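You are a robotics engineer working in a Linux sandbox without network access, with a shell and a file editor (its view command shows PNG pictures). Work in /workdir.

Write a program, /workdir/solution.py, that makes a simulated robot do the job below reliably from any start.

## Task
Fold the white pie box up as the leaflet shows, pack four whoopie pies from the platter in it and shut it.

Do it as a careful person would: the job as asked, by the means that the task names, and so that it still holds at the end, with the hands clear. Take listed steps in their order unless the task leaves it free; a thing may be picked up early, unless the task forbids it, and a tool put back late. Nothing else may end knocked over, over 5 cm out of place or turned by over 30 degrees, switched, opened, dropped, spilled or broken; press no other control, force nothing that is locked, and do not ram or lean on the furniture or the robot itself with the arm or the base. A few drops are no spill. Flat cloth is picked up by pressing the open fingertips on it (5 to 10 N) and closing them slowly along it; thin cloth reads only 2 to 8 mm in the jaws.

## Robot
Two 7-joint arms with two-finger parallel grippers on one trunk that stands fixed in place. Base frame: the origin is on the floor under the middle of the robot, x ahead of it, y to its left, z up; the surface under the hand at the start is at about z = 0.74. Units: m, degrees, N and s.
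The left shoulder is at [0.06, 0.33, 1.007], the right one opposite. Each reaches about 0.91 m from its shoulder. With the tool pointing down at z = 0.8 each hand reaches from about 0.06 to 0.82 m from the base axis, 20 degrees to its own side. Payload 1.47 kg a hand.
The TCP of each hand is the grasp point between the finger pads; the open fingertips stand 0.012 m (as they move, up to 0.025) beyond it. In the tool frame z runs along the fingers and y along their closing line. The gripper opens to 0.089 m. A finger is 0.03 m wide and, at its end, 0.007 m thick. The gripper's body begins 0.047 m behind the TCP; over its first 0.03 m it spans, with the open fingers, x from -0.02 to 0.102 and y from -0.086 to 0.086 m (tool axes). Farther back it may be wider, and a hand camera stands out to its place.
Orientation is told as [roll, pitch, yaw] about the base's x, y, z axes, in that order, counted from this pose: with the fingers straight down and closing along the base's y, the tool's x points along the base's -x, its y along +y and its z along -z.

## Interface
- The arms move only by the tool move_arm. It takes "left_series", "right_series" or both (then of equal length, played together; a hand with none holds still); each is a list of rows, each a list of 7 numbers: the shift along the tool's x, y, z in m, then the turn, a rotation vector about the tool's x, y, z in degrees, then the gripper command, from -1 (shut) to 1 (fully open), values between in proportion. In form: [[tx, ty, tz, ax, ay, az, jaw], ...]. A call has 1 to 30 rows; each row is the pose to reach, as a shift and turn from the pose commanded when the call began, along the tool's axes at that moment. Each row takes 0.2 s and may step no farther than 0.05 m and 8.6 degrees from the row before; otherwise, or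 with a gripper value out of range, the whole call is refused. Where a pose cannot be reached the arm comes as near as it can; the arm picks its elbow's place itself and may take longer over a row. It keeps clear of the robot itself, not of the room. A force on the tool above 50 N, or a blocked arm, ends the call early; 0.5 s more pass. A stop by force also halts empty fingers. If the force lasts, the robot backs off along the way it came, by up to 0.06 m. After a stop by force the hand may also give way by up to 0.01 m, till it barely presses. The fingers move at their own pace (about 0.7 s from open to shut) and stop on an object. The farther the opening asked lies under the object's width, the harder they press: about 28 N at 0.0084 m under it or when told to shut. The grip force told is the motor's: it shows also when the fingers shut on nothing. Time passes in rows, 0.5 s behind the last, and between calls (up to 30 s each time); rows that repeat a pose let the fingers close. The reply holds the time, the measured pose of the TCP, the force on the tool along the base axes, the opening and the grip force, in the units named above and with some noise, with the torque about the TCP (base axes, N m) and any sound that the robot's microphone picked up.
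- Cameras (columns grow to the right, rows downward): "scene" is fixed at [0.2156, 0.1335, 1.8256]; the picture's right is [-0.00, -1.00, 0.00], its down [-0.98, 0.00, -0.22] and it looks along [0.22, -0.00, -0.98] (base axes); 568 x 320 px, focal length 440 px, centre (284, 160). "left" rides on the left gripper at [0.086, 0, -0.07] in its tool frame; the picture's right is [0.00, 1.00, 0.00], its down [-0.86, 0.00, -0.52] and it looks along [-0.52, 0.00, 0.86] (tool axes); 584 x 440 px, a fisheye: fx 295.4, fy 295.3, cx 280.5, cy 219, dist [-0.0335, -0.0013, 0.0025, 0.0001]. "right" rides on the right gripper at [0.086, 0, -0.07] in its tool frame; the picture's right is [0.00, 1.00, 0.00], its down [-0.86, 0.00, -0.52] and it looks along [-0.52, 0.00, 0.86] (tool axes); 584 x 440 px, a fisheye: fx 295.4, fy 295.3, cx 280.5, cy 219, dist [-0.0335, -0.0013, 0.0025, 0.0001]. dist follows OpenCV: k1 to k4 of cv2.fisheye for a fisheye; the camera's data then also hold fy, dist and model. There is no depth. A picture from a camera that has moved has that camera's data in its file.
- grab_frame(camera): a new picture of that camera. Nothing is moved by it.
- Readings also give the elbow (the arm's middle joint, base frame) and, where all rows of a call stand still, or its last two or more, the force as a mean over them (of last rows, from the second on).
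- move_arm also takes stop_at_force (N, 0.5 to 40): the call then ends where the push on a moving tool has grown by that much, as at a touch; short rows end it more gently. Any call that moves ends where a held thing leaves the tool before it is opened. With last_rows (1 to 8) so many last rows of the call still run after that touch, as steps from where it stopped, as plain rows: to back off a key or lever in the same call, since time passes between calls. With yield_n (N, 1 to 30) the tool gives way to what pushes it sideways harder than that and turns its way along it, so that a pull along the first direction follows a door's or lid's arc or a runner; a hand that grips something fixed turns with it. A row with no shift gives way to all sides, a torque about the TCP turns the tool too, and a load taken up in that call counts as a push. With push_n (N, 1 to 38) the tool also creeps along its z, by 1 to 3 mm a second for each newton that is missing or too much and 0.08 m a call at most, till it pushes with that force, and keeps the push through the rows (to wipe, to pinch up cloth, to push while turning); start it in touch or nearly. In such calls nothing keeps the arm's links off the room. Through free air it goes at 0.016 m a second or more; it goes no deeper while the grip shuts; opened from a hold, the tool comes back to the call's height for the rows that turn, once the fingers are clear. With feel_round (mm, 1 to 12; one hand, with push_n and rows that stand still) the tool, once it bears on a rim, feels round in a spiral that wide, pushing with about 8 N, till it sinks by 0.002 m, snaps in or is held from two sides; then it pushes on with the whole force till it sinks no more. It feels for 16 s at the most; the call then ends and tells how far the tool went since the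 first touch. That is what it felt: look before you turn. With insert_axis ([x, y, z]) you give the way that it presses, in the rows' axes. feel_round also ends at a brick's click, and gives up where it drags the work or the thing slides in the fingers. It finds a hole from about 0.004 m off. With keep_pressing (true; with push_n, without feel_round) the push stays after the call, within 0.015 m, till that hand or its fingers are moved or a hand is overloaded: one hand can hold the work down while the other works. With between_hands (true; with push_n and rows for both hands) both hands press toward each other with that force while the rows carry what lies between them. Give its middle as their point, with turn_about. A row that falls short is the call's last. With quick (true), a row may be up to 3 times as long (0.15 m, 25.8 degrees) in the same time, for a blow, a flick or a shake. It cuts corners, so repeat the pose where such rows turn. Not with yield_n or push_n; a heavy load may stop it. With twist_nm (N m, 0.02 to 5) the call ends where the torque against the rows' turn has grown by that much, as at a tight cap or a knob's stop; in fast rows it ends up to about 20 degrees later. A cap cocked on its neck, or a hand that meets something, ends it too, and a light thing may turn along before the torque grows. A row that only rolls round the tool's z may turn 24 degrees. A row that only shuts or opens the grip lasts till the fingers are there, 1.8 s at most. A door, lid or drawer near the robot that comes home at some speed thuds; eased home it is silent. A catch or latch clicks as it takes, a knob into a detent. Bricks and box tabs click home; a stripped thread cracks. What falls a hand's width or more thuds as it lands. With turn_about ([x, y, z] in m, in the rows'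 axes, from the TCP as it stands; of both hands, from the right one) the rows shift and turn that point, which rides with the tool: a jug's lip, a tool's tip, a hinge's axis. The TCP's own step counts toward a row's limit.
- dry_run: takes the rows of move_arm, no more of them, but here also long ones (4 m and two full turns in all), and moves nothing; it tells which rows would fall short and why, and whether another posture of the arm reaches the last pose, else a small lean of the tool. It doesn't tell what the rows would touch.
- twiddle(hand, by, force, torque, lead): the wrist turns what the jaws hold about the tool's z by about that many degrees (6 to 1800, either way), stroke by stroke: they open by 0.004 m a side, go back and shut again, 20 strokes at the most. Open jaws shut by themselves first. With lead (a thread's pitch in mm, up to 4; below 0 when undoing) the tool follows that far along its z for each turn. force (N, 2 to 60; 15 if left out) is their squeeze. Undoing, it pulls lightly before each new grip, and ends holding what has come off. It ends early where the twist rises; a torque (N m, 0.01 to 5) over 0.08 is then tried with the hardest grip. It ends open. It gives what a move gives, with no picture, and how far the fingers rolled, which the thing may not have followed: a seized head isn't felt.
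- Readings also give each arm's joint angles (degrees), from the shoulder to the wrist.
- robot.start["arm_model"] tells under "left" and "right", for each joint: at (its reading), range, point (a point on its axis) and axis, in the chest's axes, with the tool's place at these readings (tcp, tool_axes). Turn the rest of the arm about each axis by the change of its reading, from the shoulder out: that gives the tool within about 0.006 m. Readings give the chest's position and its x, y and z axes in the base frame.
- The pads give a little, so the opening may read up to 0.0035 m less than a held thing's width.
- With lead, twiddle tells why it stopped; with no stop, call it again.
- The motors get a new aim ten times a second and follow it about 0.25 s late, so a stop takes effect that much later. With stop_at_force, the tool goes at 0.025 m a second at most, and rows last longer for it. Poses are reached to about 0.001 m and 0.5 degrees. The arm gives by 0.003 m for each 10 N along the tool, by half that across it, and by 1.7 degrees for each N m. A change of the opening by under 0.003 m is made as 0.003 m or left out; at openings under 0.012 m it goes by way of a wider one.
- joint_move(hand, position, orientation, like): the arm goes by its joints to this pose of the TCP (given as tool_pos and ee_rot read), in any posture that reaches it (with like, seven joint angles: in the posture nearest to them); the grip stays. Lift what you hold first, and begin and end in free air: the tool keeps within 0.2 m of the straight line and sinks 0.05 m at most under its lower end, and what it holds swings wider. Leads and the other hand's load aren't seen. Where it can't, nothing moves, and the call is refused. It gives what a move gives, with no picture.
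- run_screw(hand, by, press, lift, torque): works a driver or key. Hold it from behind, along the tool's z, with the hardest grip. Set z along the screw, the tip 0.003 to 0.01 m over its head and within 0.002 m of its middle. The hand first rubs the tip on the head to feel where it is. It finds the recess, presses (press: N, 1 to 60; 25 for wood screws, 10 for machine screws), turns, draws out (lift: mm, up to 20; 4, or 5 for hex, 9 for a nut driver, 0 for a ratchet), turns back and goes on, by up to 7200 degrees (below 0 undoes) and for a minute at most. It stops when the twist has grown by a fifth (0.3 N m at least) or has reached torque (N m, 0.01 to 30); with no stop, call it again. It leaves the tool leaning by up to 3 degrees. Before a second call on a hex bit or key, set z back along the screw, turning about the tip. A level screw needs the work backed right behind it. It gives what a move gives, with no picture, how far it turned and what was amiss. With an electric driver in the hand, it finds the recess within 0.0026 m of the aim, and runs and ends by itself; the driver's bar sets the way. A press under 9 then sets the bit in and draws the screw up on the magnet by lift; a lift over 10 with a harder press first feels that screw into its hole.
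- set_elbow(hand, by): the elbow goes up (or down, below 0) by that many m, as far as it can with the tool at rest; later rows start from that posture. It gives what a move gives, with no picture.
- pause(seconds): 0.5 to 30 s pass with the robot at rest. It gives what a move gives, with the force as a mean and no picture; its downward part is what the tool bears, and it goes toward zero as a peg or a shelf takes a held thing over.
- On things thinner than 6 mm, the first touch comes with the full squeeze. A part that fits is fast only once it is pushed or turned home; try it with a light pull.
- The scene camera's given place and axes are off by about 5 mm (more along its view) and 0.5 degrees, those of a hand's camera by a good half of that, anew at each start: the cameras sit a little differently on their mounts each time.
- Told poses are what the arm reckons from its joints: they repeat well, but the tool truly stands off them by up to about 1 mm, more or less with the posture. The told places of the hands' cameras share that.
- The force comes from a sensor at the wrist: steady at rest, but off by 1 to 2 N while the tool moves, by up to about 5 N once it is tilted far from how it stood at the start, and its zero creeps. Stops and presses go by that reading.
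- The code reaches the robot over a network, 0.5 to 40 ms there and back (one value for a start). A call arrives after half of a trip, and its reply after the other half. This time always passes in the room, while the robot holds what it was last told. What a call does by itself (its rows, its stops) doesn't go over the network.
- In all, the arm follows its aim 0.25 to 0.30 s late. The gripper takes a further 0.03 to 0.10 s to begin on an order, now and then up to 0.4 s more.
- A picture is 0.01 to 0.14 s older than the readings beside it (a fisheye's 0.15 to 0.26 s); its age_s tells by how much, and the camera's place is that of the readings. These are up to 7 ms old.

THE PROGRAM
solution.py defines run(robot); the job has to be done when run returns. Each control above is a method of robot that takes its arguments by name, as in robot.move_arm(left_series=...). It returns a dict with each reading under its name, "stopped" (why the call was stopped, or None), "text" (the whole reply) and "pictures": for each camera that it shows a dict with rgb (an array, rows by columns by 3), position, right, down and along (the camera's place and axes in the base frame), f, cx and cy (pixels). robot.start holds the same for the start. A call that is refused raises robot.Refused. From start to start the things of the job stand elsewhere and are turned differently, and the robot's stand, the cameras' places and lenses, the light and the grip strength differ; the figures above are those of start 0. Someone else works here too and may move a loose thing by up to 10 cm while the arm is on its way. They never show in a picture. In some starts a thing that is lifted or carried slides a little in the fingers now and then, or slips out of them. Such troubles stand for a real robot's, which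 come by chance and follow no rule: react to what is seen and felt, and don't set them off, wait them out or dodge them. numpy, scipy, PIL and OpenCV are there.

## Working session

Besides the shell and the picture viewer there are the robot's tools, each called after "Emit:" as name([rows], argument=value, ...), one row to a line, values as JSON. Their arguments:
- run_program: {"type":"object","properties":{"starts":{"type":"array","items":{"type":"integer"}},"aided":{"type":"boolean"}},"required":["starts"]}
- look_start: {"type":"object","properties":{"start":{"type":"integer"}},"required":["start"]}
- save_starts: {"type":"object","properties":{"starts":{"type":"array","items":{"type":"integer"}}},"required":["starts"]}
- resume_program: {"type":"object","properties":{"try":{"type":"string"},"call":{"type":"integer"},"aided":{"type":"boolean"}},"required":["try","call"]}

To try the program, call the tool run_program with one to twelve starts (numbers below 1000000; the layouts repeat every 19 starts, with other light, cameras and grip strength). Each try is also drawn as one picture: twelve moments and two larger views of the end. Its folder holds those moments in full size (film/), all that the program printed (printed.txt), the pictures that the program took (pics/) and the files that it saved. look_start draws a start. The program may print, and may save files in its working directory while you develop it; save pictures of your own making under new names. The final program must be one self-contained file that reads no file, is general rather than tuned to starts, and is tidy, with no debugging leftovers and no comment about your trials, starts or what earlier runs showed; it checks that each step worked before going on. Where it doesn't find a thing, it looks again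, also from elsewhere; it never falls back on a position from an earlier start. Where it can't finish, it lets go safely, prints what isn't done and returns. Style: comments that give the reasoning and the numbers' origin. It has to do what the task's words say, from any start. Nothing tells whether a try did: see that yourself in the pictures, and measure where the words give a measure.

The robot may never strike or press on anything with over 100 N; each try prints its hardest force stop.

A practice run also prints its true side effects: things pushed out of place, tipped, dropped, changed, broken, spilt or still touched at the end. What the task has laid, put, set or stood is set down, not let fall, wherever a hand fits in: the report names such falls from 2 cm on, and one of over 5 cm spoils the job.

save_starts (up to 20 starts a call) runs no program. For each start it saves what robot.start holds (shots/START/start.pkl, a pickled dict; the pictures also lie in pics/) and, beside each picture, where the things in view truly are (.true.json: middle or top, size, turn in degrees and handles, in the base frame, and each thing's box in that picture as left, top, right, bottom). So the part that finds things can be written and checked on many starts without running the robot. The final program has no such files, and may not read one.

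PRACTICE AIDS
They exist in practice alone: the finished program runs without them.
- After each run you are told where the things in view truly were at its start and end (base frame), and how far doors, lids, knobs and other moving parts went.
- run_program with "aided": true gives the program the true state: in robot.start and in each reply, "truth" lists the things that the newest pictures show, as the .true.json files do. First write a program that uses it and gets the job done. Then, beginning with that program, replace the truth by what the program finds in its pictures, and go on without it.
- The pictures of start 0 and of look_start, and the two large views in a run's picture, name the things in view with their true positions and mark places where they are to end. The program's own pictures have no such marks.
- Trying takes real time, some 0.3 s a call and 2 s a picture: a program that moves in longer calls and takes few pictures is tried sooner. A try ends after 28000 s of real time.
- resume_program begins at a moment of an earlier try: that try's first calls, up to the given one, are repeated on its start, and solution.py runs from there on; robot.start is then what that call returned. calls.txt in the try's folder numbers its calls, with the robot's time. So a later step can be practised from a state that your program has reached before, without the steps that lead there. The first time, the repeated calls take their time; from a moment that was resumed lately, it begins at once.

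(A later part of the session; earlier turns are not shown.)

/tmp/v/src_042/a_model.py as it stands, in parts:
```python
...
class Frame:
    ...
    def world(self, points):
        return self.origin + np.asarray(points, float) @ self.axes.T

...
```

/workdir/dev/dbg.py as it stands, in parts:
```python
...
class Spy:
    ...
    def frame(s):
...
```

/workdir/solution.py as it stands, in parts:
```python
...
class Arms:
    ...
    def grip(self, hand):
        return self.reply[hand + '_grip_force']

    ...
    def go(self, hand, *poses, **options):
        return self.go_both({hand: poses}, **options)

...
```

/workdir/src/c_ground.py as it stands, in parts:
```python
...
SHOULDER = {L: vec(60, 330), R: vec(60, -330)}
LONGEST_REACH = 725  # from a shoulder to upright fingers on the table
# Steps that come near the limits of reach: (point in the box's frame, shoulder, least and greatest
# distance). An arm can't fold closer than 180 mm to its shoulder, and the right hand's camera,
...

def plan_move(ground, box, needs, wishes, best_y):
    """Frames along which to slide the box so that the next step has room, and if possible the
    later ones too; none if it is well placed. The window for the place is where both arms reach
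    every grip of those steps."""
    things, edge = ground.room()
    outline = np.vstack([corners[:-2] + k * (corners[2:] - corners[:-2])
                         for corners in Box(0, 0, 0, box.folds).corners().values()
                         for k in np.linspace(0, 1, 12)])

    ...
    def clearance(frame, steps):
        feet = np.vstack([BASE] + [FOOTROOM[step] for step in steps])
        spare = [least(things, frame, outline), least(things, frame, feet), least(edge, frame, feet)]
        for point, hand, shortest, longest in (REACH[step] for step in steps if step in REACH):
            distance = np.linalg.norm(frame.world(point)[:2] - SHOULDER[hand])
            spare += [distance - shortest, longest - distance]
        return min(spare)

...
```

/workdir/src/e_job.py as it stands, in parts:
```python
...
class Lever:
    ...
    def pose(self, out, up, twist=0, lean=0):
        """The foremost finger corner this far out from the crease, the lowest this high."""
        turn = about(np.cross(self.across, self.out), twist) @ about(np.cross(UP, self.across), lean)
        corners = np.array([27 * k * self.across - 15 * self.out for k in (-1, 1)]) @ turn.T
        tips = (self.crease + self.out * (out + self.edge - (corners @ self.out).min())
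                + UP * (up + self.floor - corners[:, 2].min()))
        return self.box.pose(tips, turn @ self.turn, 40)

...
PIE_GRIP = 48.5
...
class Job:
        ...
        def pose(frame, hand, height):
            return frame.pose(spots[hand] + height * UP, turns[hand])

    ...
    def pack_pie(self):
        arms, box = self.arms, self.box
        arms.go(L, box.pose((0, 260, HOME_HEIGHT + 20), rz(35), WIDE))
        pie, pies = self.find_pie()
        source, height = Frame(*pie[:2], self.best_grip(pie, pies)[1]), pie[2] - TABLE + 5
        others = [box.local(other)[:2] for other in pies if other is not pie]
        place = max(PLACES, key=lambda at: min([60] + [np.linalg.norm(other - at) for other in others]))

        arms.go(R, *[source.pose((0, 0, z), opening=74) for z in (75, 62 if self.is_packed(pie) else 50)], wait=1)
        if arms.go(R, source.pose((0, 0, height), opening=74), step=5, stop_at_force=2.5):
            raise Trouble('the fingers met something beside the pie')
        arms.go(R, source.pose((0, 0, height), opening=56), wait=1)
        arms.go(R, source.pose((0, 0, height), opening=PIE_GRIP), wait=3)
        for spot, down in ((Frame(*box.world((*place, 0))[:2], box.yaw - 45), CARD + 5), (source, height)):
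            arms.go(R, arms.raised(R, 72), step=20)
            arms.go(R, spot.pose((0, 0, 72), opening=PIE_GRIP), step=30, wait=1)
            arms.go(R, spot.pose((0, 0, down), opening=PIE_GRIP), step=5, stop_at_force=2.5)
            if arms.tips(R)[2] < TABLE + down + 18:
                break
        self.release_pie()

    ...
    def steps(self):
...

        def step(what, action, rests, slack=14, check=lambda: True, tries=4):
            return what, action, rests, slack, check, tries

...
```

Emit:
run_program(starts=[17], aided=true)

```text
start 17: the program ran to its end; ended at 123 s after 140 calls; force stops 0; side effects: none; picture: runs/046_start17/film.png
truly, at the start (base frame, m): white pie box middle [0.504, 0.289, 0.741], turned -2.0 degrees; whoopie pie middle [0.57, -0.162, 0.766], turned -21.0 degrees; white pie box inside top [0.504, 0.291, 0.743], turned -2.0 degrees; whoopie pie middle [0.572, -0.076, 0.766], turned -91.0 degrees; whoopie pie middle [0.662, -0.164, 0.766], turned 49.0 degrees; whoopie pie middle [0.664, -0.078, 0.766], turned 119.0 degrees; platter middle [0.617, -0.12, 0.746], turned -91.0 degrees; white pie box left front ear middle [0.382, 0.172, 0.741], turned to -0.0 degrees (shut 90.0, open 0.0); white pie box front wall middle [0.499, 0.167, 0.741], turned to -0.0 degrees (shut 90.0, open 0.0); white pie box left side middle [0.387, 0.294, 0.741], turned to 0.0 degrees (shut 90.0, open 0.0); white pie box inner wall middle [0.496, 0.11, 0.741], turned to 0.0 degrees (shut 90.0, open 0.0); white pie box wall top middle [0.498, 0.138, 0.741], turned to -0.0 degrees (shut 90.0, open 0.0); white pie box right front ear middle [0.616, 0.162, 0.741], turned to -0.0 degrees (shut 90.0, open 0.0); white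 pie box left back ear middle [0.392, 0.416, 0.741], turned to 0.0 degrees (shut 90.0, open 0.0); white pie box right side middle [0.621, 0.285, 0.741], turned to 0.0 degrees (shut 90.0, open 0.0); white pie box back wall middle [0.509, 0.412, 0.741], turned to -0.0 degrees (shut 90.0, open 0.0)
truly, at the end (base frame, m): white pie box middle [0.504, 0.289, 0.741], turned -2.0 degrees; whoopie pie middle [0.57, -0.162, 0.766], turned -21.0 degrees; white pie box inside top [0.504, 0.291, 0.743], turned -2.0 degrees; whoopie pie middle [0.572, -0.076, 0.766], turned -91.0 degrees; whoopie pie middle [0.662, -0.164, 0.766], turned 49.0 degrees; whoopie pie middle [0.664, -0.078, 0.766], turned 119.0 degrees; white pie box inner wall middle [0.496, 0.11, 0.741], turned to 0.0 degrees (shut 90.0, open 0.0); white pie box wall top middle [0.498, 0.138, 0.741], turned to -0.0 degrees (shut 90.0, open 0.0); white pie box back wall middle [0.509, 0.412, 0.741], turned to -0.0 degrees (shut 90.0, open 0.0); white pie box front wall middle [0.499, 0.167, 0.741], turned to -0.0 degrees (shut 90.0, open 0.0); white pie box left back ear middle [0.392, 0.416, 0.741], turned to 0.0 degrees (shut 90.0, open 0.0); white pie box left side middle [0.387, 0.294, 0.741], turned to 0.0 degrees (shut 90.0, open 0.0); white pie box left front ear middle [0.382, 0.172, 0.741], turned to -0.0 degrees (shut 90.0, open 0.0); white pie box right back ear middle [0.625, 0.406, 0.741], turned to 0.0 degrees (shut 90.0, open 0.0); white pie box right front ear middle [0.616, 0.162, 0.741], turned to -0.0 degrees (shut 90.0, open 0.0); white pie box right side middle [0.621, 0.285, 0.741], turned to 0.0 degrees (shut 90.0, open 0.0)
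truly, parts that move: white pie box left front ear turns from 90 (shut) to 0 (open) degrees: -0 at the start, -0 to -0 on the way, -0 at the end; white pie box front wall turns from 90 (shut) to 0 (open) degrees: -0 at the start, -0 to -0 on the way, -0 at the end; white pie box left side turns from 90 (shut) to 0 (open) degrees: 0 at the start, 0 to 0 on the way, 0 at the end; white pie box inner wall turns from 90 (shut) to 0 (open) degrees: 0 at the start, 0 to 0 on the way, 0 at the end; white pie box wall top turns from 90 (shut) to 0 (open) degrees: -0 at the start, -0 to -0 on the way, -0 at the end; white pie box right front ear turns from 90 (shut) to 0 (open) degrees: -0 at the start, -0 to -0 on the way, -0 at the end; white pie box left back ear turns from 90 (shut) to 0 (open) degrees: 0 at the start, 0 to 0 on the way, 0 at the end; white pie box right side turns from 90 (shut) to 0 (open) degrees: 0 at the start, 0 to 0 on the way, 0 at the end
```

```bash
cd /workdir && cat runs/046_start17/out.txt | cut -c1-200 | head -30
```

```text
(490, 175, -10) near wing hold:923<approach:758 right hand : (row 8: the arm is stretched; short by 0.008 m and 1.0 degrees; no clear posture reaches the last pose from here)
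```

```bash
cd /workdir && python - <<'EOF'
p='src/c_ground.py'; s=open(p).read()
a=s.index("# Steps that come near the limits"); b=s.index("def plan_move")
s=s[:a]+'''# Where a step comes near the limits of reach, as dry runs tell them, with 12 to 15 mm in hand:
# (step, point in the box's frame, shoulder, least and greatest distance between the two).
REACH = (
    ('near side', (-270, 0), L, 95, np.inf),  # the right hand's camera has to pass the left shoulder
    ('near side', (0, 0), R, 0, 740),         # farther out the two forearms meet
    ('front ears', (130, -128), R, 0, LONGEST_REACH - 12),
    ('back ears', (-130, 128), L, 195, np.inf),  # an arm folds no closer than 180 mm to its shoulder
    ('near wing', (-156, 245), L, 195, np.inf),
    ('near wing', (22, 228), R, 0, 845),      # a leaning hand reaches farther than an upright one
)


'''+s[b:]
s=s.replace("""        for point, hand, shortest, longest in (REACH[step] for step in steps if step in REACH):
            distance = np.linalg.norm(frame.world(point)[:2] - SHOULDER[hand])
            spare += [distance - shortest, longest - distance]
""","""        for step, point, hand, shortest, longest in REACH:
            distance = np.linalg.norm(frame.world((*point, 0))[:2] - SHOULDER[hand])
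            spare += [distance - shortest, longest - distance] if step in steps else []
""")
open(p,'w').write(s)
EOF
for n in 17 23; do sed -n '/== pack_pie/,/== shut/p' runs/042_start$n/log.txt | grep -E '==|LOOK|pies|!!!|>>' | sed -E 's/ J \[.*//' | cut -c1-330; echo; done
```

```text
== pack_pie call 290
   pies [([347, -366, 740], [-223.0, -203.9, -12.0]), ([571, -76, 752], [-0.8, -0.1, 0.0]), ([569, -161, 752], [-0.8, 0.9, 0.0]), ([661, -79, 752], [-2.7, -0.8, 0.0])]
   pies [([572, -76, 752], [0.4, 0.4, 0.0]), ([649, -74, 752], [-15.0, 3.9, 0.0]), ([645, -155, 752], [-16.6, 9.5, 0.0]), ([568, -149, 752], [-1.9, 13.3, 0.0])]
#307 LOOK q 0.95 [484.9 128.9  -0.4] err [0.9 1.6 0.2] {} clicks 2 t511 [(36, 37, 17), (87, -290, 26), (179, -292, 26), (181, -206, 26)]
   pies [([522, 166, 743], [1.5, -0.4, 0.0]), ([348, -367, 740], [-221.9, -204.8, -12.0]), ([570, -161, 752], [-0.0, 0.7, 0.0]), ([662, -79, 752], [-2.1, -1.3, 0.0]), ([704, -157, 752], [41.8, 6.6, 0.0])]
== pack_pie call 307
   pies [([522, 166, 743], [1.5, -0.4, 0.0]), ([348, -367, 740], [-221.9, -204.8, -12.0]), ([570, -161, 752], [-0.0, 0.7, 0.0]), ([662, -79, 752], [-2.1, -1.3, 0.0]), ([704, -157, 752], [41.8, 6.6, 0.0])]
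   pies [([664, -78, 752], [-0.4, -0.3, 0.0]), ([571, -164, 752], [1.3, -2.0, 0.0]), ([660, -151, 752], [-1.7, 12.6, 0.0])]
#324 LOOK q 0.91 [484.4 129.3  -0.5] err [0.4 2.  0.1] {} clicks 2 t534 [(36, 37, 17), (-36, 35, 17), (180, -292, 26), (88, -291, 26)]
   pies [([523, 166, 743], [1.6, -0.2, 0.0]), ([449, 164, 743], [-0.4, -1.4, 0.0]), ([347, -367, 740], [-223.0, -205.0, -12.0]), ([569, -160, 752], [-1.1, 1.6, 0.0]), ([703, -156, 752], [40.7, 8.0, 0.0])]
== pack_pie call 324
   pies [([523, 166, 743], [1.6, -0.2, 0.0]), ([449, 164, 743], [-0.4, -1.4, 0.0]), ([347, -367, 740], [-223.0, -205.0, -12.0]), ([569, -160, 752], [-1.1, 1.6, 0.0]), ([703, -156, 752], [40.7, 8.0, 0.0])]
   pies [([570, -162, 752], [-0.2, 0.3, 0.0]), ([647, -157, 752], [-14.9, 7.0, 0.0]), ([455, -446, 752], [-114.9, -283.7, 0.0])]
   >> 332 ['stopped in row 2 (right hand): the held thing left the tool; the commanded pose is now the measured one']
#342 LOOK q 0.94 [484.4 129.4  -0.6] err [0.4 2.1 0. ] {} clicks 2 t557 [(36, 37, 17), (-36, 35, 17), (180, -292, 26), (90, -290, 26)]
   pies [([522, 165, 743], [1.3, -0.8, 0.0]), ([449, 164, 743], [-0.1, -1.5, 0.0]), ([341, -366, 740], [-230.5, -205.1, -12.0]), ([571, -161, 752], [-0.5, 0.3, 0.0]), ([700, -155, 752], [38.5, 8.9, 0.0])]
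== pack_pie call 342
   pies [([522, 165, 743], [1.3, -0.8, 0.0]), ([449, 164, 743], [-0.1, -1.5, 0.0]), ([341, -366, 740], [-230.5, -205.1, -12.0]), ([571, -161, 752], [-0.5, 0.3, 0.0]), ([700, -155, 752], [38.5, 8.9, 0.0])]
   pies [([572, -161, 752], [-0.4, 0.0, 0.0]), ([650, -159, 752], [-11.7, 5.2, 0.0])]
#359 LOOK q 0.9 [484.3 129.2  -0.5] err [0.3 1.9 0.1] {} clicks 2 t579 [(36, 37, 17), (-36, 35, 17), (34, -35, 17), (180, -292, 26)]
   pies [([448, 163, 743], [-0.6, -1.7, 0.0]), ([522, 165, 743], [0.9, -0.6, 0.0]), ([518, 92, 743], [-0.3, -1.6, 0.0]), ([348, -364, 740], [-314.5, -199.8, -12.0]), ([705, -155, 752], [42.8, 9.1, 0.0])]
== pack_pie call 359
   pies [([448, 163, 743], [-0.6, -1.7, 0.0]), ([522, 165, 743], [0.9, -0.6, 0.0]), ([518, 92, 743], [-0.3, -1.6, 0.0]), ([348, -364, 740], [-314.5, -199.8, -12.0]), ([705, -155, 752], [42.8, 9.1, 0.0])]
   pies [([663, -165, 752], [1.0, -0.8, 0.0]), ([611, -403, 752], [-50.7, -239.5, 0.0])]
   pies []
   pies [([523, 166, 743], [1.7, 0.3, 0.0]), ([450, 164, 743], [0.8, -0.6, 0.0]), ([520, 93, 743], [1.6, -0.6, 0.0]), ([664, -166, 752], [1.6, -2.1, 0.0])]
   pies [([662, -164, 752], [0.1, 0.0, 0.0])]
   >> 372 ['stopped in row 4 (right hand): the held thing left the tool; the commanded pose is now the measured one']
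#383 LOOK q 0.93 [484.5 129.2  -0.5] err [0.5 1.9 0.1] {} clicks 2 t613 [(36, 37, 17), (-36, 35, 17), (34, -35, 17), (-38, -37, 17)]
   pies [([522, 165, 743], [1.3, -0.7, 0.0]), ([518, 92, 743], [-0.3, -2.4, 0.0]), ([448, 162, 743], [-0.7, -2.8, 0.0]), ([446, 92, 743], [0.4, -1.4, 0.0]), ([342, -368, 740], [-103.9, -461.5, -3.0]), ([699, -158, 752], [180.5, -252.3, 9.0])]
== shut call 383

== pack_pie call 296
   pies [([438, -215, 752], [1.7, 0.6, 0.0]), ([516, -253, 752], [1.9, -0.3, 0.0]), ([475, -131, 752], [-0.0, 2.3, 0.0]), ([552, -166, 752], [-1.3, 4.0, 0.0])]
   pies [([474, -132, 752], [-0.8, 1.0, 0.0]), ([554, -169, 752], [0.5, 0.5, 0.0]), ([438, -216, 752], [1.6, -0.3, 0.0])]
#313 LOOK q 0.96 [477.8 129.5  -0. ] err [-0.2  2.5 -0. ] {'wall top': (97, 85.5), 'far back ear': (86, 82.1)} clicks 2 t508 [(37, 36, 17), (-42, -346, 26), (36, -383, 26), (75, -300, 26)]
   pies [([516, 166, 743], [0.6, 0.1, 0.0]), ([516, -253, 752], [1.8, 0.0, 0.0]), ([437, -215, 752], [1.4, 1.2, 0.0]), ([552, -167, 752], [-0.9, 3.4, 0.0])]
== pack_pie call 313
   pies [([516, 166, 743], [0.6, 0.1, 0.0]), ([516, -253, 752], [1.8, 0.0, 0.0]), ([437, -215, 752], [1.4, 1.2, 0.0]), ([552, -167, 752], [-0.9, 3.4, 0.0])]
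   pies [([437, -217, 752], [1.0, -1.0, 0.0]), ([552, -168, 752], [-0.7, 1.7, 0.0]), ([517, -252, 752], [3.3, 0.9, 0.0])]
#330 LOOK q 0.96 [477.4 129.4  -0. ] err [-0.6  2.4 -0. ] {'wall top': (97, 85.5), 'far back ear': (86, 82.1)} clicks 2 t531 [(38, 37, 17), (-34, 36, 17), (37, -382, 26), (-41, -345, 26)]
   pies [([515, 166, 743], [0.2, -0.0, 0.0]), ([442, 163, 743], [-0.8, -1.7, 0.0]), ([515, -253, 752], [1.3, 0.1, 0.0]), ([437, -216, 752], [1.1, 0.1, 0.0])]
== pack_pie call 330
   pies [([515, 166, 743], [0.2, -0.0, 0.0]), ([442, 163, 743], [-0.8, -1.7, 0.0]), ([515, -253, 752], [1.3, 0.1, 0.0]), ([437, -216, 752], [1.1, 0.1, 0.0])]
   pies [([435, -215, 752], [-0.5, 0.9, 0.0]), ([515, -253, 752], [1.2, 0.2, 0.0])]
   >> 338 ['stopped in row 2 (right hand): the held thing left the tool; the commanded pose is now the measured one']
#348 LOOK q 0.96 [477.5 129.8  -0. ] err [-0.5  2.5 -0. ] {'wall top': (97, 85.5), 'inner wall': (97, 93.7)} clicks 2 t556 [(37, 36, 17), (-35, 35, 17), (37, -383, 26), (-41, -346, 26)]
   pies [([442, 164, 743], [-0.9, -1.5, 0.0]), ([515, 166, 743], [0.4, 0.2, 0.0]), ([437, -215, 752], [1.4, 0.8, 0.0]), ([515, -253, 752], [1.4, 0.3, 0.0])]
== pack_pie call 348
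   pies [([442, 164, 743], [-0.9, -1.5, 0.0]), ([515, 166, 743], [0.4, 0.2, 0.0]), ([437, -215, 752], [1.4, 0.8, 0.0]), ([515, -253, 752], [1.4, 0.3, 0.0])]
   pies [([435, -215, 752], [-0.9, 1.1, 0.0]), ([514, -253, 752], [0.2, 0.4, 0.0])]
#365 LOOK q 0.96 [477.8 129.9   0. ] err [-0.2  2.6  0. ] {'wall top': (97, 85.5), 'inner wall': (97, 93.7)} clicks 2 t580 [(37, 36, 17), (-35, 35, 17), (37, -37, 17), (36, -383, 26)]
   pies [([516, 166, 743], [0.6, -0.1, 0.0]), ([442, 163, 743], [-0.7, -1.7, 0.0]), ([514, 93, 743], [-1.2, -0.4, 0.0]), ([516, -253, 752], [1.8, 0.4, 0.0])]
== pack_pie call 365
   pies [([516, 166, 743], [0.6, -0.1, 0.0]), ([442, 163, 743], [-0.7, -1.7, 0.0]), ([514, 93, 743], [-1.2, -0.4, 0.0]), ([516, -253, 752], [1.8, 0.4, 0.0])]
   pies [([513, -252, 752], [-0.8, 1.5, 0.0])]
#382 LOOK q 0.96 [477.6 129.6  -0. ] err [-0.4  2.6 -0. ] {'wall top': (97, 85.5), 'inner wall': (97, 93.7), 'far back ear': (86, 82.1)} clicks 2 t603 [(37, 36, 17), (-35, 35, 17), (37, -37, 17), (-35, -36, 17)]
   pies [([442, 164, 743], [-0.7, -1.4, 0.0]), ([515, 166, 743], [0.4, -0.0, 0.0]), ([514, 92, 743], [-1.5, -0.5, 0.0]), ([443, 92, 743], [-0.1, -1.5, 0.0])]
== shut call 382
```

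```bash
cd /workdir && sed -n '/== pack_pie call 324/,/LOOK/p;/== pack_pie call 359/,/LOOK/p' runs/042_start17/log.txt | grep -v pies | cut -c1-200;  sed -n '/== pack_pie call 330/,/#365 LOOK/p' runs/042_start23/log.txt | grep -v pies | cut -c1-200; for d in runs/042_*; do echo $d $(sed -n '/== pack_pie/,/== shut/p' $d/log.txt | grep -c 'held thing'); done
```

```text
== pack_pie call 324
     #325 t535 pack_pie:1183<carry_out:1286 | l [ -0.  258.7 274.3] F[ 0.6 -0.5 -0.3] w88.4 g0.1 j7 -148 e1303 
     #326 t538 find_pie:1173<pack_pie:1184 | r [  88.5 -288.1   75.4] F[0.4 0.1 0.1] w74.0 g0.0 j7 -111 e1256 
     #328 t539 pack_pie:1189<carry_out:1286 | r [  89.7 -289.3   50.1] F[-0.3 -0.   0.3] w74.0 g0.1 j7 -110 e1248 
     #329 t541 pack_pie:1190<carry_out:1286 | r [  89.8 -289.5   17.8] F[-0.1 -0.   0.4] w74.0 g0.0 j7 -109 e1236 
     #330 t542 pack_pie:1192<carry_out:1286 | r [  89.6 -289.5   17.4] F[ 0.  -0.1  0.3] w55.9 g0.0 j7 -109 e1238 
     #331 t543 pack_pie:1193<carry_out:1286 | r [  89.8 -289.3   17.8] F[-0.2 -0.1  0.8] w47.9 g8.4 j7 -109 e1238 
   >> 332 ['stopped in row 2 (right hand): the held thing left the tool; the commanded pose is now the measured one']
     #332 t544 pack_pie:1195<carry_out:1286 | r [  90.3 -288.8   50.7] F[-0.5 -0.   0.8] w48.5 g0.2 j7 -110 e1250 
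     #333 t545 pack_pie:1195<carry_out:1286 | r [  87.3 -290.8   71.4] F[-0.2  0.1  0.4] w48.5 g0.1 j7 -111 e1258 
     #334 t547 pack_pie:1196<carry_out:1286 | r [ 33.5 -35.2  72.1] F[-0.2  0.3  0.3] w48.5 g0.0 j7 -84 e1203 
     #335 t550 pack_pie:1197<carry_out:1286 | r [ 33.8 -36.    7. ] F[-0.4  0.3  0.6] w48.5 g0.0 j7 -82 e1179 
     #336 t552 release_pie:1204<pack_pie:1200 | r [ 34.2 -36.    7.5] F[-0.2  0.1  0.5] w63.6 g0.1 j7 -82 e1178 
     #337 t553 release_pie:1205<pack_pie:1200 | r [ 34.6 -35.8  89.4] F[-0.1  0.1  0.4] w63.6 g0.0 j7 -84 e1207 
#342 LOOK q 0.94 [484.4 129.4  -0.6] err [0.4 2.1 0. ] {} clicks 2 t557 [(36, 37, 17), (-36, 35, 17), (180, -292, 26), (90, -290, 26)] J [  31  -11  -26  121   -5   69 -138] [  16   18   30   89  -10 
== pack_pie call 359
     #360 t580 pack_pie:1183<carry_out:1286 | l [ -0.4 258.6 274.7] F[ 0.4  0.1 -0.1] w88.7 g0.0 j7 -148 e1303 
     #361 t583 find_pie:1173<pack_pie:1184 | r [ 225.5 -280.4   75.4] F[-0.  0. -0.] w74.0 g0.0 j7 -115 e1161 
     #363 t586 find_pie:1173<pack_pie:1184 | r [-128.5 -495.    75.2] F[ 0.3 -0.1 -0. ] w74.0 g0.0 j7 -142 e1299 
     #365 t589 find_pie:1167<pack_pie:1184 | r [  -9.5 -299.1  254.8] F[0.  0.3 0.7] w88.7 g0.0 j7 -160 e1304 
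     #367 t592 find_pie:1173<pack_pie:1184 | r [ 183.6 -292.4   75.4] F[0.3 0.2 0. ] w74.0 g0.1 j7 -117 e1203 
     #369 t593 pack_pie:1189<carry_out:1286 | r [ 182.7 -290.5   50.2] F[-0.1 -0.   0.5] w74.0 g0.1 j7 -116 e1196 
     #370 t595 pack_pie:1190<carry_out:1286 | r [ 182.6 -290.4   17.6] F[-0.1  0.1  0.6] w74.0 g0.0 j7 -116 e1183 
     #371 t596 pack_pie:1192<carry_out:1286 | r [ 182.4 -290.3   17.1] F[-0.2  0.2  0.4] w55.9 g0.0 j7 -116 e1185 
   >> 372 ['stopped in row 4 (right hand): the held thing left the tool; the commanded pose is now the measured one']
     #372 t598 pack_pie:1193<carry_out:1286 | r [ 182.3 -290.2   18.1] F[-0.2  0.2  0.5] w50.0 g4.8 j7 -116 e1185 
     #373 t598 pack_pie:1193<carry_out:1286 | r [ 180.5 -291.3   17.8] F[0.3 0.7 1.9] w49.1 g2.3 j7 -116 e1187 
     #374 t600 pack_pie:1195<carry_out:1286 | r [ 180.3 -291.6   70.9] F[-0.   0.1  0. ] w49.1 g2.5 j7 -116 e1206 
     #375 t603 pack_pie:1196<carry_out:1286 | r [-38.2 -36.8  72.2] F[-0.3  0.3  0. ] w49.1 g1.7 j7 -81 e1239 
     #376 t606 pack_pie:1197<carry_out:1286 | r [-37.9 -36.3   8.8] F[-0.2  0.1  0.8] w49.1 g2.3 j7 -80 e1217 
     #377 t607 release_pie:1204<pack_pie:1200 | r [-37.9 -36.4   8.5] F[-0.1  0.   0.5] w63.9 g0.1 j7 -80 e1216 
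     #378 t608 release_pie:1205<pack_pie:1200 | r [-38.3 -37.5  90.2] F[-0.1  0.1  0.2] w63.9 g0.1 j7 -82 e1244 
#383 LOOK q 0.93 [484.5 129.2  -0.5] err [0.5 1.9 0.1] {} clicks 2 t613 [(36, 37, 17), (-36, 35, 17), (34, -35, 17), (-38, -37, 17)] J [  29  -11  -24  121   -5   69 -138] [  24   18   21   89   -6   
== pack_pie call 330
     #331 t532 pack_pie:1183<carry_out:1286 | l [  0.1 260.3 275.2] F[0.3 0.3 0.2] w88.8 g0.0 j7 -148 e1303 
     #332 t535 find_pie:1173<pack_pie:1184 | r [ -40.8 -345.9   75.3] F[ 0.3  0.3 -0.8] w73.7 g0.1 j7 -118 e1301 
     #334 t536 pack_pie:1189<carry_out:1286 | r [ -41.7 -344.6   50.7] F[-0.3  0.2 -0.2] w73.7 g0.0 j7 -117 e1298 
     #335 t538 pack_pie:1190<carry_out:1286 | r [ -41.9 -345.4   17.7] F[-0.4  0.2 -0.5] w73.7 g0.1 j7 -114 e1290 
     #336 t539 pack_pie:1192<carry_out:1286 | r [ -41.7 -344.2   18. ] F[-0.3  0.2 -0.3] w55.7 g0.1 j7 -114 e1291 
     #337 t541 pack_pie:1193<carry_out:1286 | r [ -41.8 -344.7   17.9] F[-0.3  0.1 -0.2] w48.5 g17.8 j7 -114 e1292 
   >> 338 ['stopped in row 2 (right hand): the held thing left the tool; the commanded pose is now the measured one']
     #338 t542 pack_pie:1195<carry_out:1286 | r [ -41.8 -344.3   50.6] F[-0.3  0.2 -0.1] w48.7 g0.0 j7 -117 e1299 
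     #339 t543 pack_pie:1195<carry_out:1286 | r [ -42.4 -344.5   71.9] F[-0.4  0.5 -0.3] w48.7 g0.0 j7 -118 e1301 
     #340 t546 pack_pie:1196<carry_out:1286 | r [ 36.5 -35.2  71.6] F[-0.2 -0.  -0.1] w48.7 g0.0 j7 -82 e1202 
     #341 t549 pack_pie:1197<carry_out:1286 | r [ 35.8 -35.1   7.5] F[-0.2  0.5 -0.1] w48.7 g0.1 j7 -80 e1178 
     #342 t550 release_pie:1204<pack_pie:1200 | r [ 36.4 -35.7   7.5] F[-0.1  0.2 -0.4] w64.1 g0.0 j7 -80 e1177 
     #343 t552 release_pie:1205<pack_pie:1200 | r [ 36.7 -35.2  89.5] F[-0.2  0.1 -0.2] w64.1 g0.1 j7 -82 e1206 
#348 LOOK q 0.96 [477.5 129.8  -0. ] err [-0.5  2.5 -0. ] {'wall top': (97, 85.5), 'inner wall': (97, 93.7)} clicks 2 t556 [(37, 36, 17), (-35, 35, 17), (37, -383, 26), (-41, -346, 26)] J [  27  -12  
== pack_pie call 348
     #349 t558 pack_pie:1183<carry_out:1286 | l [ -0.5 259.6 274.8] F[-0.2 -0.   0.3] w88.8 g0.0 j7 -148 e1303 
     #350 t561 find_pie:1173<pack_pie:1184 | r [ -40.5 -345.3   75.1] F[ 0.2  0.2 -0.8] w73.9 g0.0 j7 -119 e1301 
     #352 t562 pack_pie:1189<carry_out:1286 | r [ -42.7 -345.3   50. ] F[-0.5  0.2 -0.7] w73.9 g0.0 j7 -117 e1298 
     #353 t564 pack_pie:1190<carry_out:1286 | r [ -42.6 -345.    17.1] F[-0.5 -0.  -0.1] w73.9 g0.1 j7 -113 e1290 
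     #354 t565 pack_pie:1192<carry_out:1286 | r [ -42.6 -345.2   16.9] F[-0.4  0.1 -0.2] w55.9 g0.1 j7 -114 e1291 
     #355 t567 pack_pie:1193<carry_out:1286 | r [ -42.5 -345.3   17.1] F[-0.4 -0.1  0.2] w49.2 g1.5 j7 -114 e1292 
     #356 t568 pack_pie:1195<carry_out:1286 | r [ -42.3 -344.3   72.6] F[-0.4  0.1 -0.5] w49.2 g1.3 j7 -119 e1302 
     #357 t571 pack_pie:1196<carry_out:1286 | r [ 36.1 -35.4  71.7] F[-0.6 -0.1 -0.9] w49.2 g1.4 j7 -81 e1202 
     #358 t574 pack_pie:1197<carry_out:1286 | r [ 36.  -35.2   8. ] F[-0.6  0.3  0.1] w49.2 g2.1 j7 -80 e1178 
     #359 t575 release_pie:1204<pack_pie:1200 | r [ 35.9 -35.1   7.5] F[-0.4  0.3 -0.2] w64.1 g0.2 j7 -80 e1176 
     #360 t576 release_pie:1205<pack_pie:1200 | r [ 35.6 -35.9  88.9] F[-0.3 -0.  -0.4] w64.1 g0.0 j7 -82 e1206 
#365 LOOK q 0.96 [477.8 129.9   0. ] err [-0.2  2.6  0. ] {'wall top': (97, 85.5), 'inner wall': (97, 93.7)} clicks 2 t580 [(37, 36, 17), (-35, 35, 17), (37, -37, 17), (36, -383, 26)] J [  26  -12  -2
runs/042_start0 0
runs/042_start14 0
runs/042_start15 0
runs/042_start16 0
runs/042_start17 2
runs/042_start18 0
runs/042_start20 4
runs/042_start22 3
runs/042_start23 1
runs/042_start30 0
```

```bash
cd /workdir && for n in 20 22; do sed -n '/== pack_pie/,/== shut/p' runs/042_start$n/log.txt | grep -E 'held|:119[3567]<' | cut -c1-130; echo; done; cat runs/042_*/log.txt runs/037_*/log.txt | grep -E 'pack_pie:1193' | sed -E 's/.* (w[0-9.]+) (g[0-9.]+).*/\1\2/' | tr '\n' ' '; cat dev/g2.py
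```

```text
   >> 280 ['stopped in row 4 (right hand): the held thing left the tool; the commanded pose is now the measured one']
     #280 t462 pack_pie:1193<carry_out:1286 | r [  96.6 -240.5   17.6] F[0.8 0.6 0.5] w50.8 g5.1 j7 -114 e1253 
   >> 281 ['stopped in row 1 (right hand): the held thing left the tool; the commanded pose is now the measured one']
     #281 t463 pack_pie:1193<carry_out:1286 | r [  96.6 -240.7   17.2] F[0.3 0.4 1.1] w51.2 g7.2 j7 -114 e1253 
     #282 t463 pack_pie:1193<carry_out:1286 | r [  95.8 -239.8   16.9] F[0.6 0.5 0.5] w49.2 g2.0 j7 -114 e1253 
     #283 t464 pack_pie:1195<carry_out:1286 | r [  95.9 -240.1   72.1] F[ 0.9  0.3 -0.3] w49.2 g1.9 j7 -112 e1270 
     #284 t467 pack_pie:1196<carry_out:1286 | r [34.8 36.8 72.2] F[ 0.7  0.6 -0.1] w49.2 g2.0 j7 -85 e1194 
     #285 t471 pack_pie:1197<carry_out:1286 | r [34.8 36.9  7.7] F[0.6 0.4 0.1] w49.2 g2.4 j7 -86 e1171 
   >> 299 ['stopped in row 4 (right hand): the held thing left the tool; the commanded pose is now the measured one']
     #299 t487 pack_pie:1193<carry_out:1286 | r [  56.5 -314.2   17.8] F[0.6 0.1 0.2] w49.5 g1.9 j7 -121 e1277 
     #300 t488 pack_pie:1193<carry_out:1286 | r [  55.4 -314.5   17.4] F[1.1 0.  0.9] w49.5 g2.2 j7 -121 e1277 
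     #301 t489 pack_pie:1195<carry_out:1286 | r [  55.2 -314.7   71.5] F[0.6 0.2 0.1] w49.5 g2.0 j7 -118 e1292 
     #302 t492 pack_pie:1196<carry_out:1286 | r [-36.6  36.7  71.7] F[0.7 0.3 0. ] w49.5 g1.6 j7 -79 e1225 
     #303 t495 pack_pie:1197<carry_out:1286 | r [-37.   37.    8.4] F[0.6 0.6 0.8] w49.5 g2.1 j7 -80 e1203 
     #317 t512 pack_pie:1193<carry_out:1286 | r [ 176.7 -284.3   15.5] F[ 0.7 -0.   0.1] w47.9 g2.8 j7 -125 e1222 
     #318 t513 pack_pie:1195<carry_out:1286 | r [ 177.  -284.4   70.4] F[ 0.6 -0.1 -0.1] w47.9 g2.7 j7 -123 e1241 
     #319 t516 pack_pie:1196<carry_out:1286 | r [ 35.4 -35.4  71.5] F[ 1.   0.1 -0.1] w47.9 g3.0 j7 -92 e1232 
     #320 t519 pack_pie:1197<carry_out:1286 | r [ 35.7 -35.3   7.5] F[ 0.7 -0.1  0.3] w47.9 g3.0 j7 -93 e1210 
   >> 334 ['stopped in row 4 (right hand): the held thing left the tool; the commanded pose is now the measured one']
     #334 t536 pack_pie:1193<carry_out:1286 | r [ 135.2 -359.1   16.6] F[0.5 0.4 0.4] w51.2 g0.9 j7 -134 e1250 
     #335 t538 pack_pie:1193<carry_out:1286 | r [ 135.  -359.3   16.7] F[0.4 0.4 0.6] w49.5 g3.5 j7 -134 e1250 
     #336 t539 pack_pie:1195<carry_out:1286 | r [ 135.6 -359.2   72.3] F[0.5 0.  0. ] w49.2 g1.6 j7 -130 e1269 
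     #337 t542 pack_pie:1196<carry_out:1286 | r [-36.1 -34.6  71.3] F[0.5 0.  0.1] w49.2 g1.6 j7 -86 e1257 
     #338 t546 pack_pie:1197<carry_out:1286 | r [-35.7 -35.1   7.3] F[0.6 0.4 0. ] w49.2 g2.3 j7 -88 e1235 

   >> 282 ['stopped in row 4 (right hand): the held thing left the tool; the commanded pose is now the measured one']
     #282 t466 pack_pie:1193<carry_out:1286 | r [  -6.2 -336.9   17.2] F[-0.3 -0.7  0.2] w49.3 g1.5 j7 -116 e1296 
     #283 t467 pack_pie:1193<carry_out:1286 | r [  -6.1 -336.9   17.3] F[-0.2 -0.5 -0.3] w49.3 g1.2 j7 -116 e1296 
     #284 t468 pack_pie:1195<carry_out:1286 | r [  -6.6 -336.8   72.1] F[-0.2 -0.8  0. ] w49.3 g1.6 j7 -113 e1303 
     #285 t471 pack_pie:1196<carry_out:1286 | r [35.9 36.8 72.4] F[-0.1 -0.4 -0.2] w49.3 g1.3 j7 -83 e1195 
     #286 t474 pack_pie:1197<carry_out:1286 | r [36.5 37.2  8. ] F[-0.1 -0.4  0.1] w49.3 g1.5 j7 -82 e1172 
     #300 t491 pack_pie:1193<carry_out:1286 | r [ -75.5 -384.9   16.6] F[-0.1 -0.5 -0.1] w48.3 g1.8 j7 -115 e1304 
     #301 t492 pack_pie:1195<carry_out:1286 | r [ -76.  -385.2   72.3] F[-0.1 -0.3 -0.4] w48.3 g2.5 j7 -113 e1298 
     #302 t496 pack_pie:1196<carry_out:1286 | r [-36.4  36.7  71.9] F[-0.3 -0.3 -0.5] w48.3 g2.2 j7 -74 e1226 
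     #303 t499 pack_pie:1197<carry_out:1286 | r [-36.1  36.7   8.2] F[-0.2 -0.3 -0.4] w48.3 g2.7 j7 -74 e1203 
   >> 317 ['stopped in row 4 (right hand): the held thing left the tool; the commanded pose is now the measured one']
     #317 t516 pack_pie:1193<carry_out:1286 | r [  46.6 -411.4   17.4] F[-0.3 -0.3  0.2] w49.3 g0.6 j7 -130 e1288 
     #318 t516 pack_pie:1193<carry_out:1286 | r [  46.5 -411.4   17.5] F[-0.3 -0.1 -0.2] w49.7 g2.1 j7 -130 e1288 
     #319 t518 pack_pie:1195<carry_out:1286 | r [  45.9 -411.7   71.9] F[ 0.  -0.3 -0.7] w49.7 g1.3 j7 -127 e1299 
     #320 t521 pack_pie:1196<carry_out:1286 | r [ 34.9 -34.9  71.6] F[-0.2 -0.3 -0.4] w49.3 g1.7 j7 -86 e1234 
     #321 t524 pack_pie:1197<carry_out:1286 | r [ 35.5 -34.8   7.9] F[-0.3 -0.4  0.1] w49.3 g1.3 j7 -86 e1212 
   >> 335 ['stopped in row 4 (right hand): the held thing left the tool; the commanded pose is now the measured one']
     #335 t540 pack_pie:1193<carry_out:1286 | r [ -23.9 -461.1   17.4] F[-0.1 -0.6  0.2] w50.0 g4.2 j7 -133 e1302 
     #336 t541 pack_pie:1193<carry_out:1286 | r [ -23.8 -461.1   17.5] F[-0.2 -0.6  0.6] w49.3 g2.2 j7 -133 e1302 
     #337 t542 pack_pie:1195<carry_out:1286 | r [ -24.2 -461.    71.8] F[-0.8 -0.5 -0.3] w49.3 g1.6 j7 -129 e1303 
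     #338 t546 pack_pie:1196<carry_out:1286 | r [-37.3 -34.6  72.2] F[-0.3 -0.8 -0.3] w49.3 g1.8 j7 -79 e1258 
     #339 t549 pack_pie:1197<carry_out:1286 | r [-37.1 -35.1   8.3] F[-0.6 -0.4 -0.2] w49.3 g1.9 j7 -79 e1237 

w49.1g1.8 w49.1g1.5 w48.8g1.8 w49.1g1.1 w49.2g1.7 w48.8g1.7 w49.2g1.1 w49.2g0.9 w49.2g1.6 w49.6g1.5 w49.6g1.8 w49.6g1.8 w49.6g1.6 w48.5g2.2 w47.9g8.4 w49.6g1.0 w50.0g4.8 w49.1g2.3 w50.8g5.1 w51.2g7.2 w49.2g2.0 w49.5g1.9 w49.5g2.2 w47.9g2.8 w51.2g0.9 w49.5g3.5 w49.3g1.5 w49.3g1.2 w48.3g1.8 w49.3g0.6 w49.7g2.1 w50.0g4.2 w49.3g2.2 w49.2g3.2 w49.2g1.4 w48.5g17.8 w49.2g1.5 w49.2g1.3 w49.3g1.4 w49.3g1.0 w48.7g1.5 w49.3g1.8 w47.7g1.9 w47.7g1.8 w46.7g2.0 w47.6g2.5 w47.3g2.2 w47.9g2.7 w47.9g2.8 w47.6g2.7 w47.6g1.9 w47.6g2.2 w47.6g1.9 w47.1g2.4 w47.6g2.2 w47.1g2.8 w46.7g2.6 w47.6g2.6 w45.2g3.1 w48.0g2.9 w48.0g2.2 w46.8g3.0 w47.7g1.8 w47.1g2.2 w45.9g3.3 w48.0g2.4 w48.0g2.4 w48.0g2.6 w48.0g2.6 w47.9g1.9 w47.9g2.3 w47.9g2.8 w47.9g2.1 
def run(robot):
    a = Arms(robot); out = open('log.txt', 'w'); rng = np.random.default_rng(1)
    P = a.tips(R); yaw = a.heading(R)
    def call(poses):
        rows = [a.row(R, p) for p in poses]
        a.reply = r = robot.move_arm(right_series=rows)
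        a.aim[R] = poses[-1]
        if r['stopped']: a.resync(R)
        return '%.1f/%.1f%s' % (a.opening(R), a.grip(R), '!' if r['stopped'] else '')
    def go(*poses, step=45, wait=0):
        p = a.route(R, poses, step); return call(p + p[-1:] * wait)
    def find():
        go(a.raised(R, 70)); go((*a.aim[R][:2], 74), wait=1)
        t = robot.grab_frame(camera=R)['truth']; t = t['things'] if isinstance(t, dict) else t
        return min((np.array(x['centre']) * 1000 for x in t if x['name'] == 'whoopie pie'), key=lambda c: np.linalg.norm(c[:2] - P[:2]))
    home = P = find()
    for k in range(REPS):
        for name, h, ws in CASES:
            f = Frame(*(P[:2] + rng.uniform(-1.5, 1.5, 2)), yaw + rng.uniform(-10, 10)); z = 12 + h
            go(f.pose((0, 0, a.tips(R)[2] - TABLE), opening=70), f.pose((0, 0, z), opening=70), step=20)
            s = [go(f.pose((0, 0, z), opening=w), wait=n) for w, n in ws]; w = ws[-1][0]
            s.append('|' + go(f.pose((0, 0, 72), opening=w), step=20))
            if a.grip(R) < 0.4:
                s.append('SLIP'); P = find()
            else:
                g = Frame(*home[:2], f.yaw)
                s.append(go(g.pose((0, 0, 72), opening=w), g.pose((0, 0, z + 0.5), opening=w), step=20)); P = home
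                if '!' in s[-1]: go(g.pose((0, 0, z + 0.5), opening=w), step=20)
                go(g.pose((0, 0, z + 0.5), opening=64), wait=1)
            out.write('%s h%02d ' % (name, h) + ' '.join(s) + '\n'); out.flush()
REPS = 7
CASES = [('w%.1f' % w, h, [(56, 1), (w, 3)]) for h in (2, 5, 8, 11) for w in (48.5, 46.5)]
```

```bash
cd /workdir && python - <<'EOF'
p='src/e_job.py'; s=open(p).read()
s=s.replace("""        arms.go(R, source.pose((0, 0, height), opening=PIE_GRIP), wait=3)
""","""        for _ in range(4):
            arms.go(R, source.pose((0, 0, height), opening=PIE_GRIP), wait=3)
            if arms.grip(R) < 4:
                break
""")
s=s.replace("check=lambda: True, tries=4)","check=lambda: True, tries=5)")
open(p,'w').write(s)
EOF
cat src/*.py dev/dbg.py > solution.py; python -c "import solution" && rm -f log.txt
```

```text
(no output)
```

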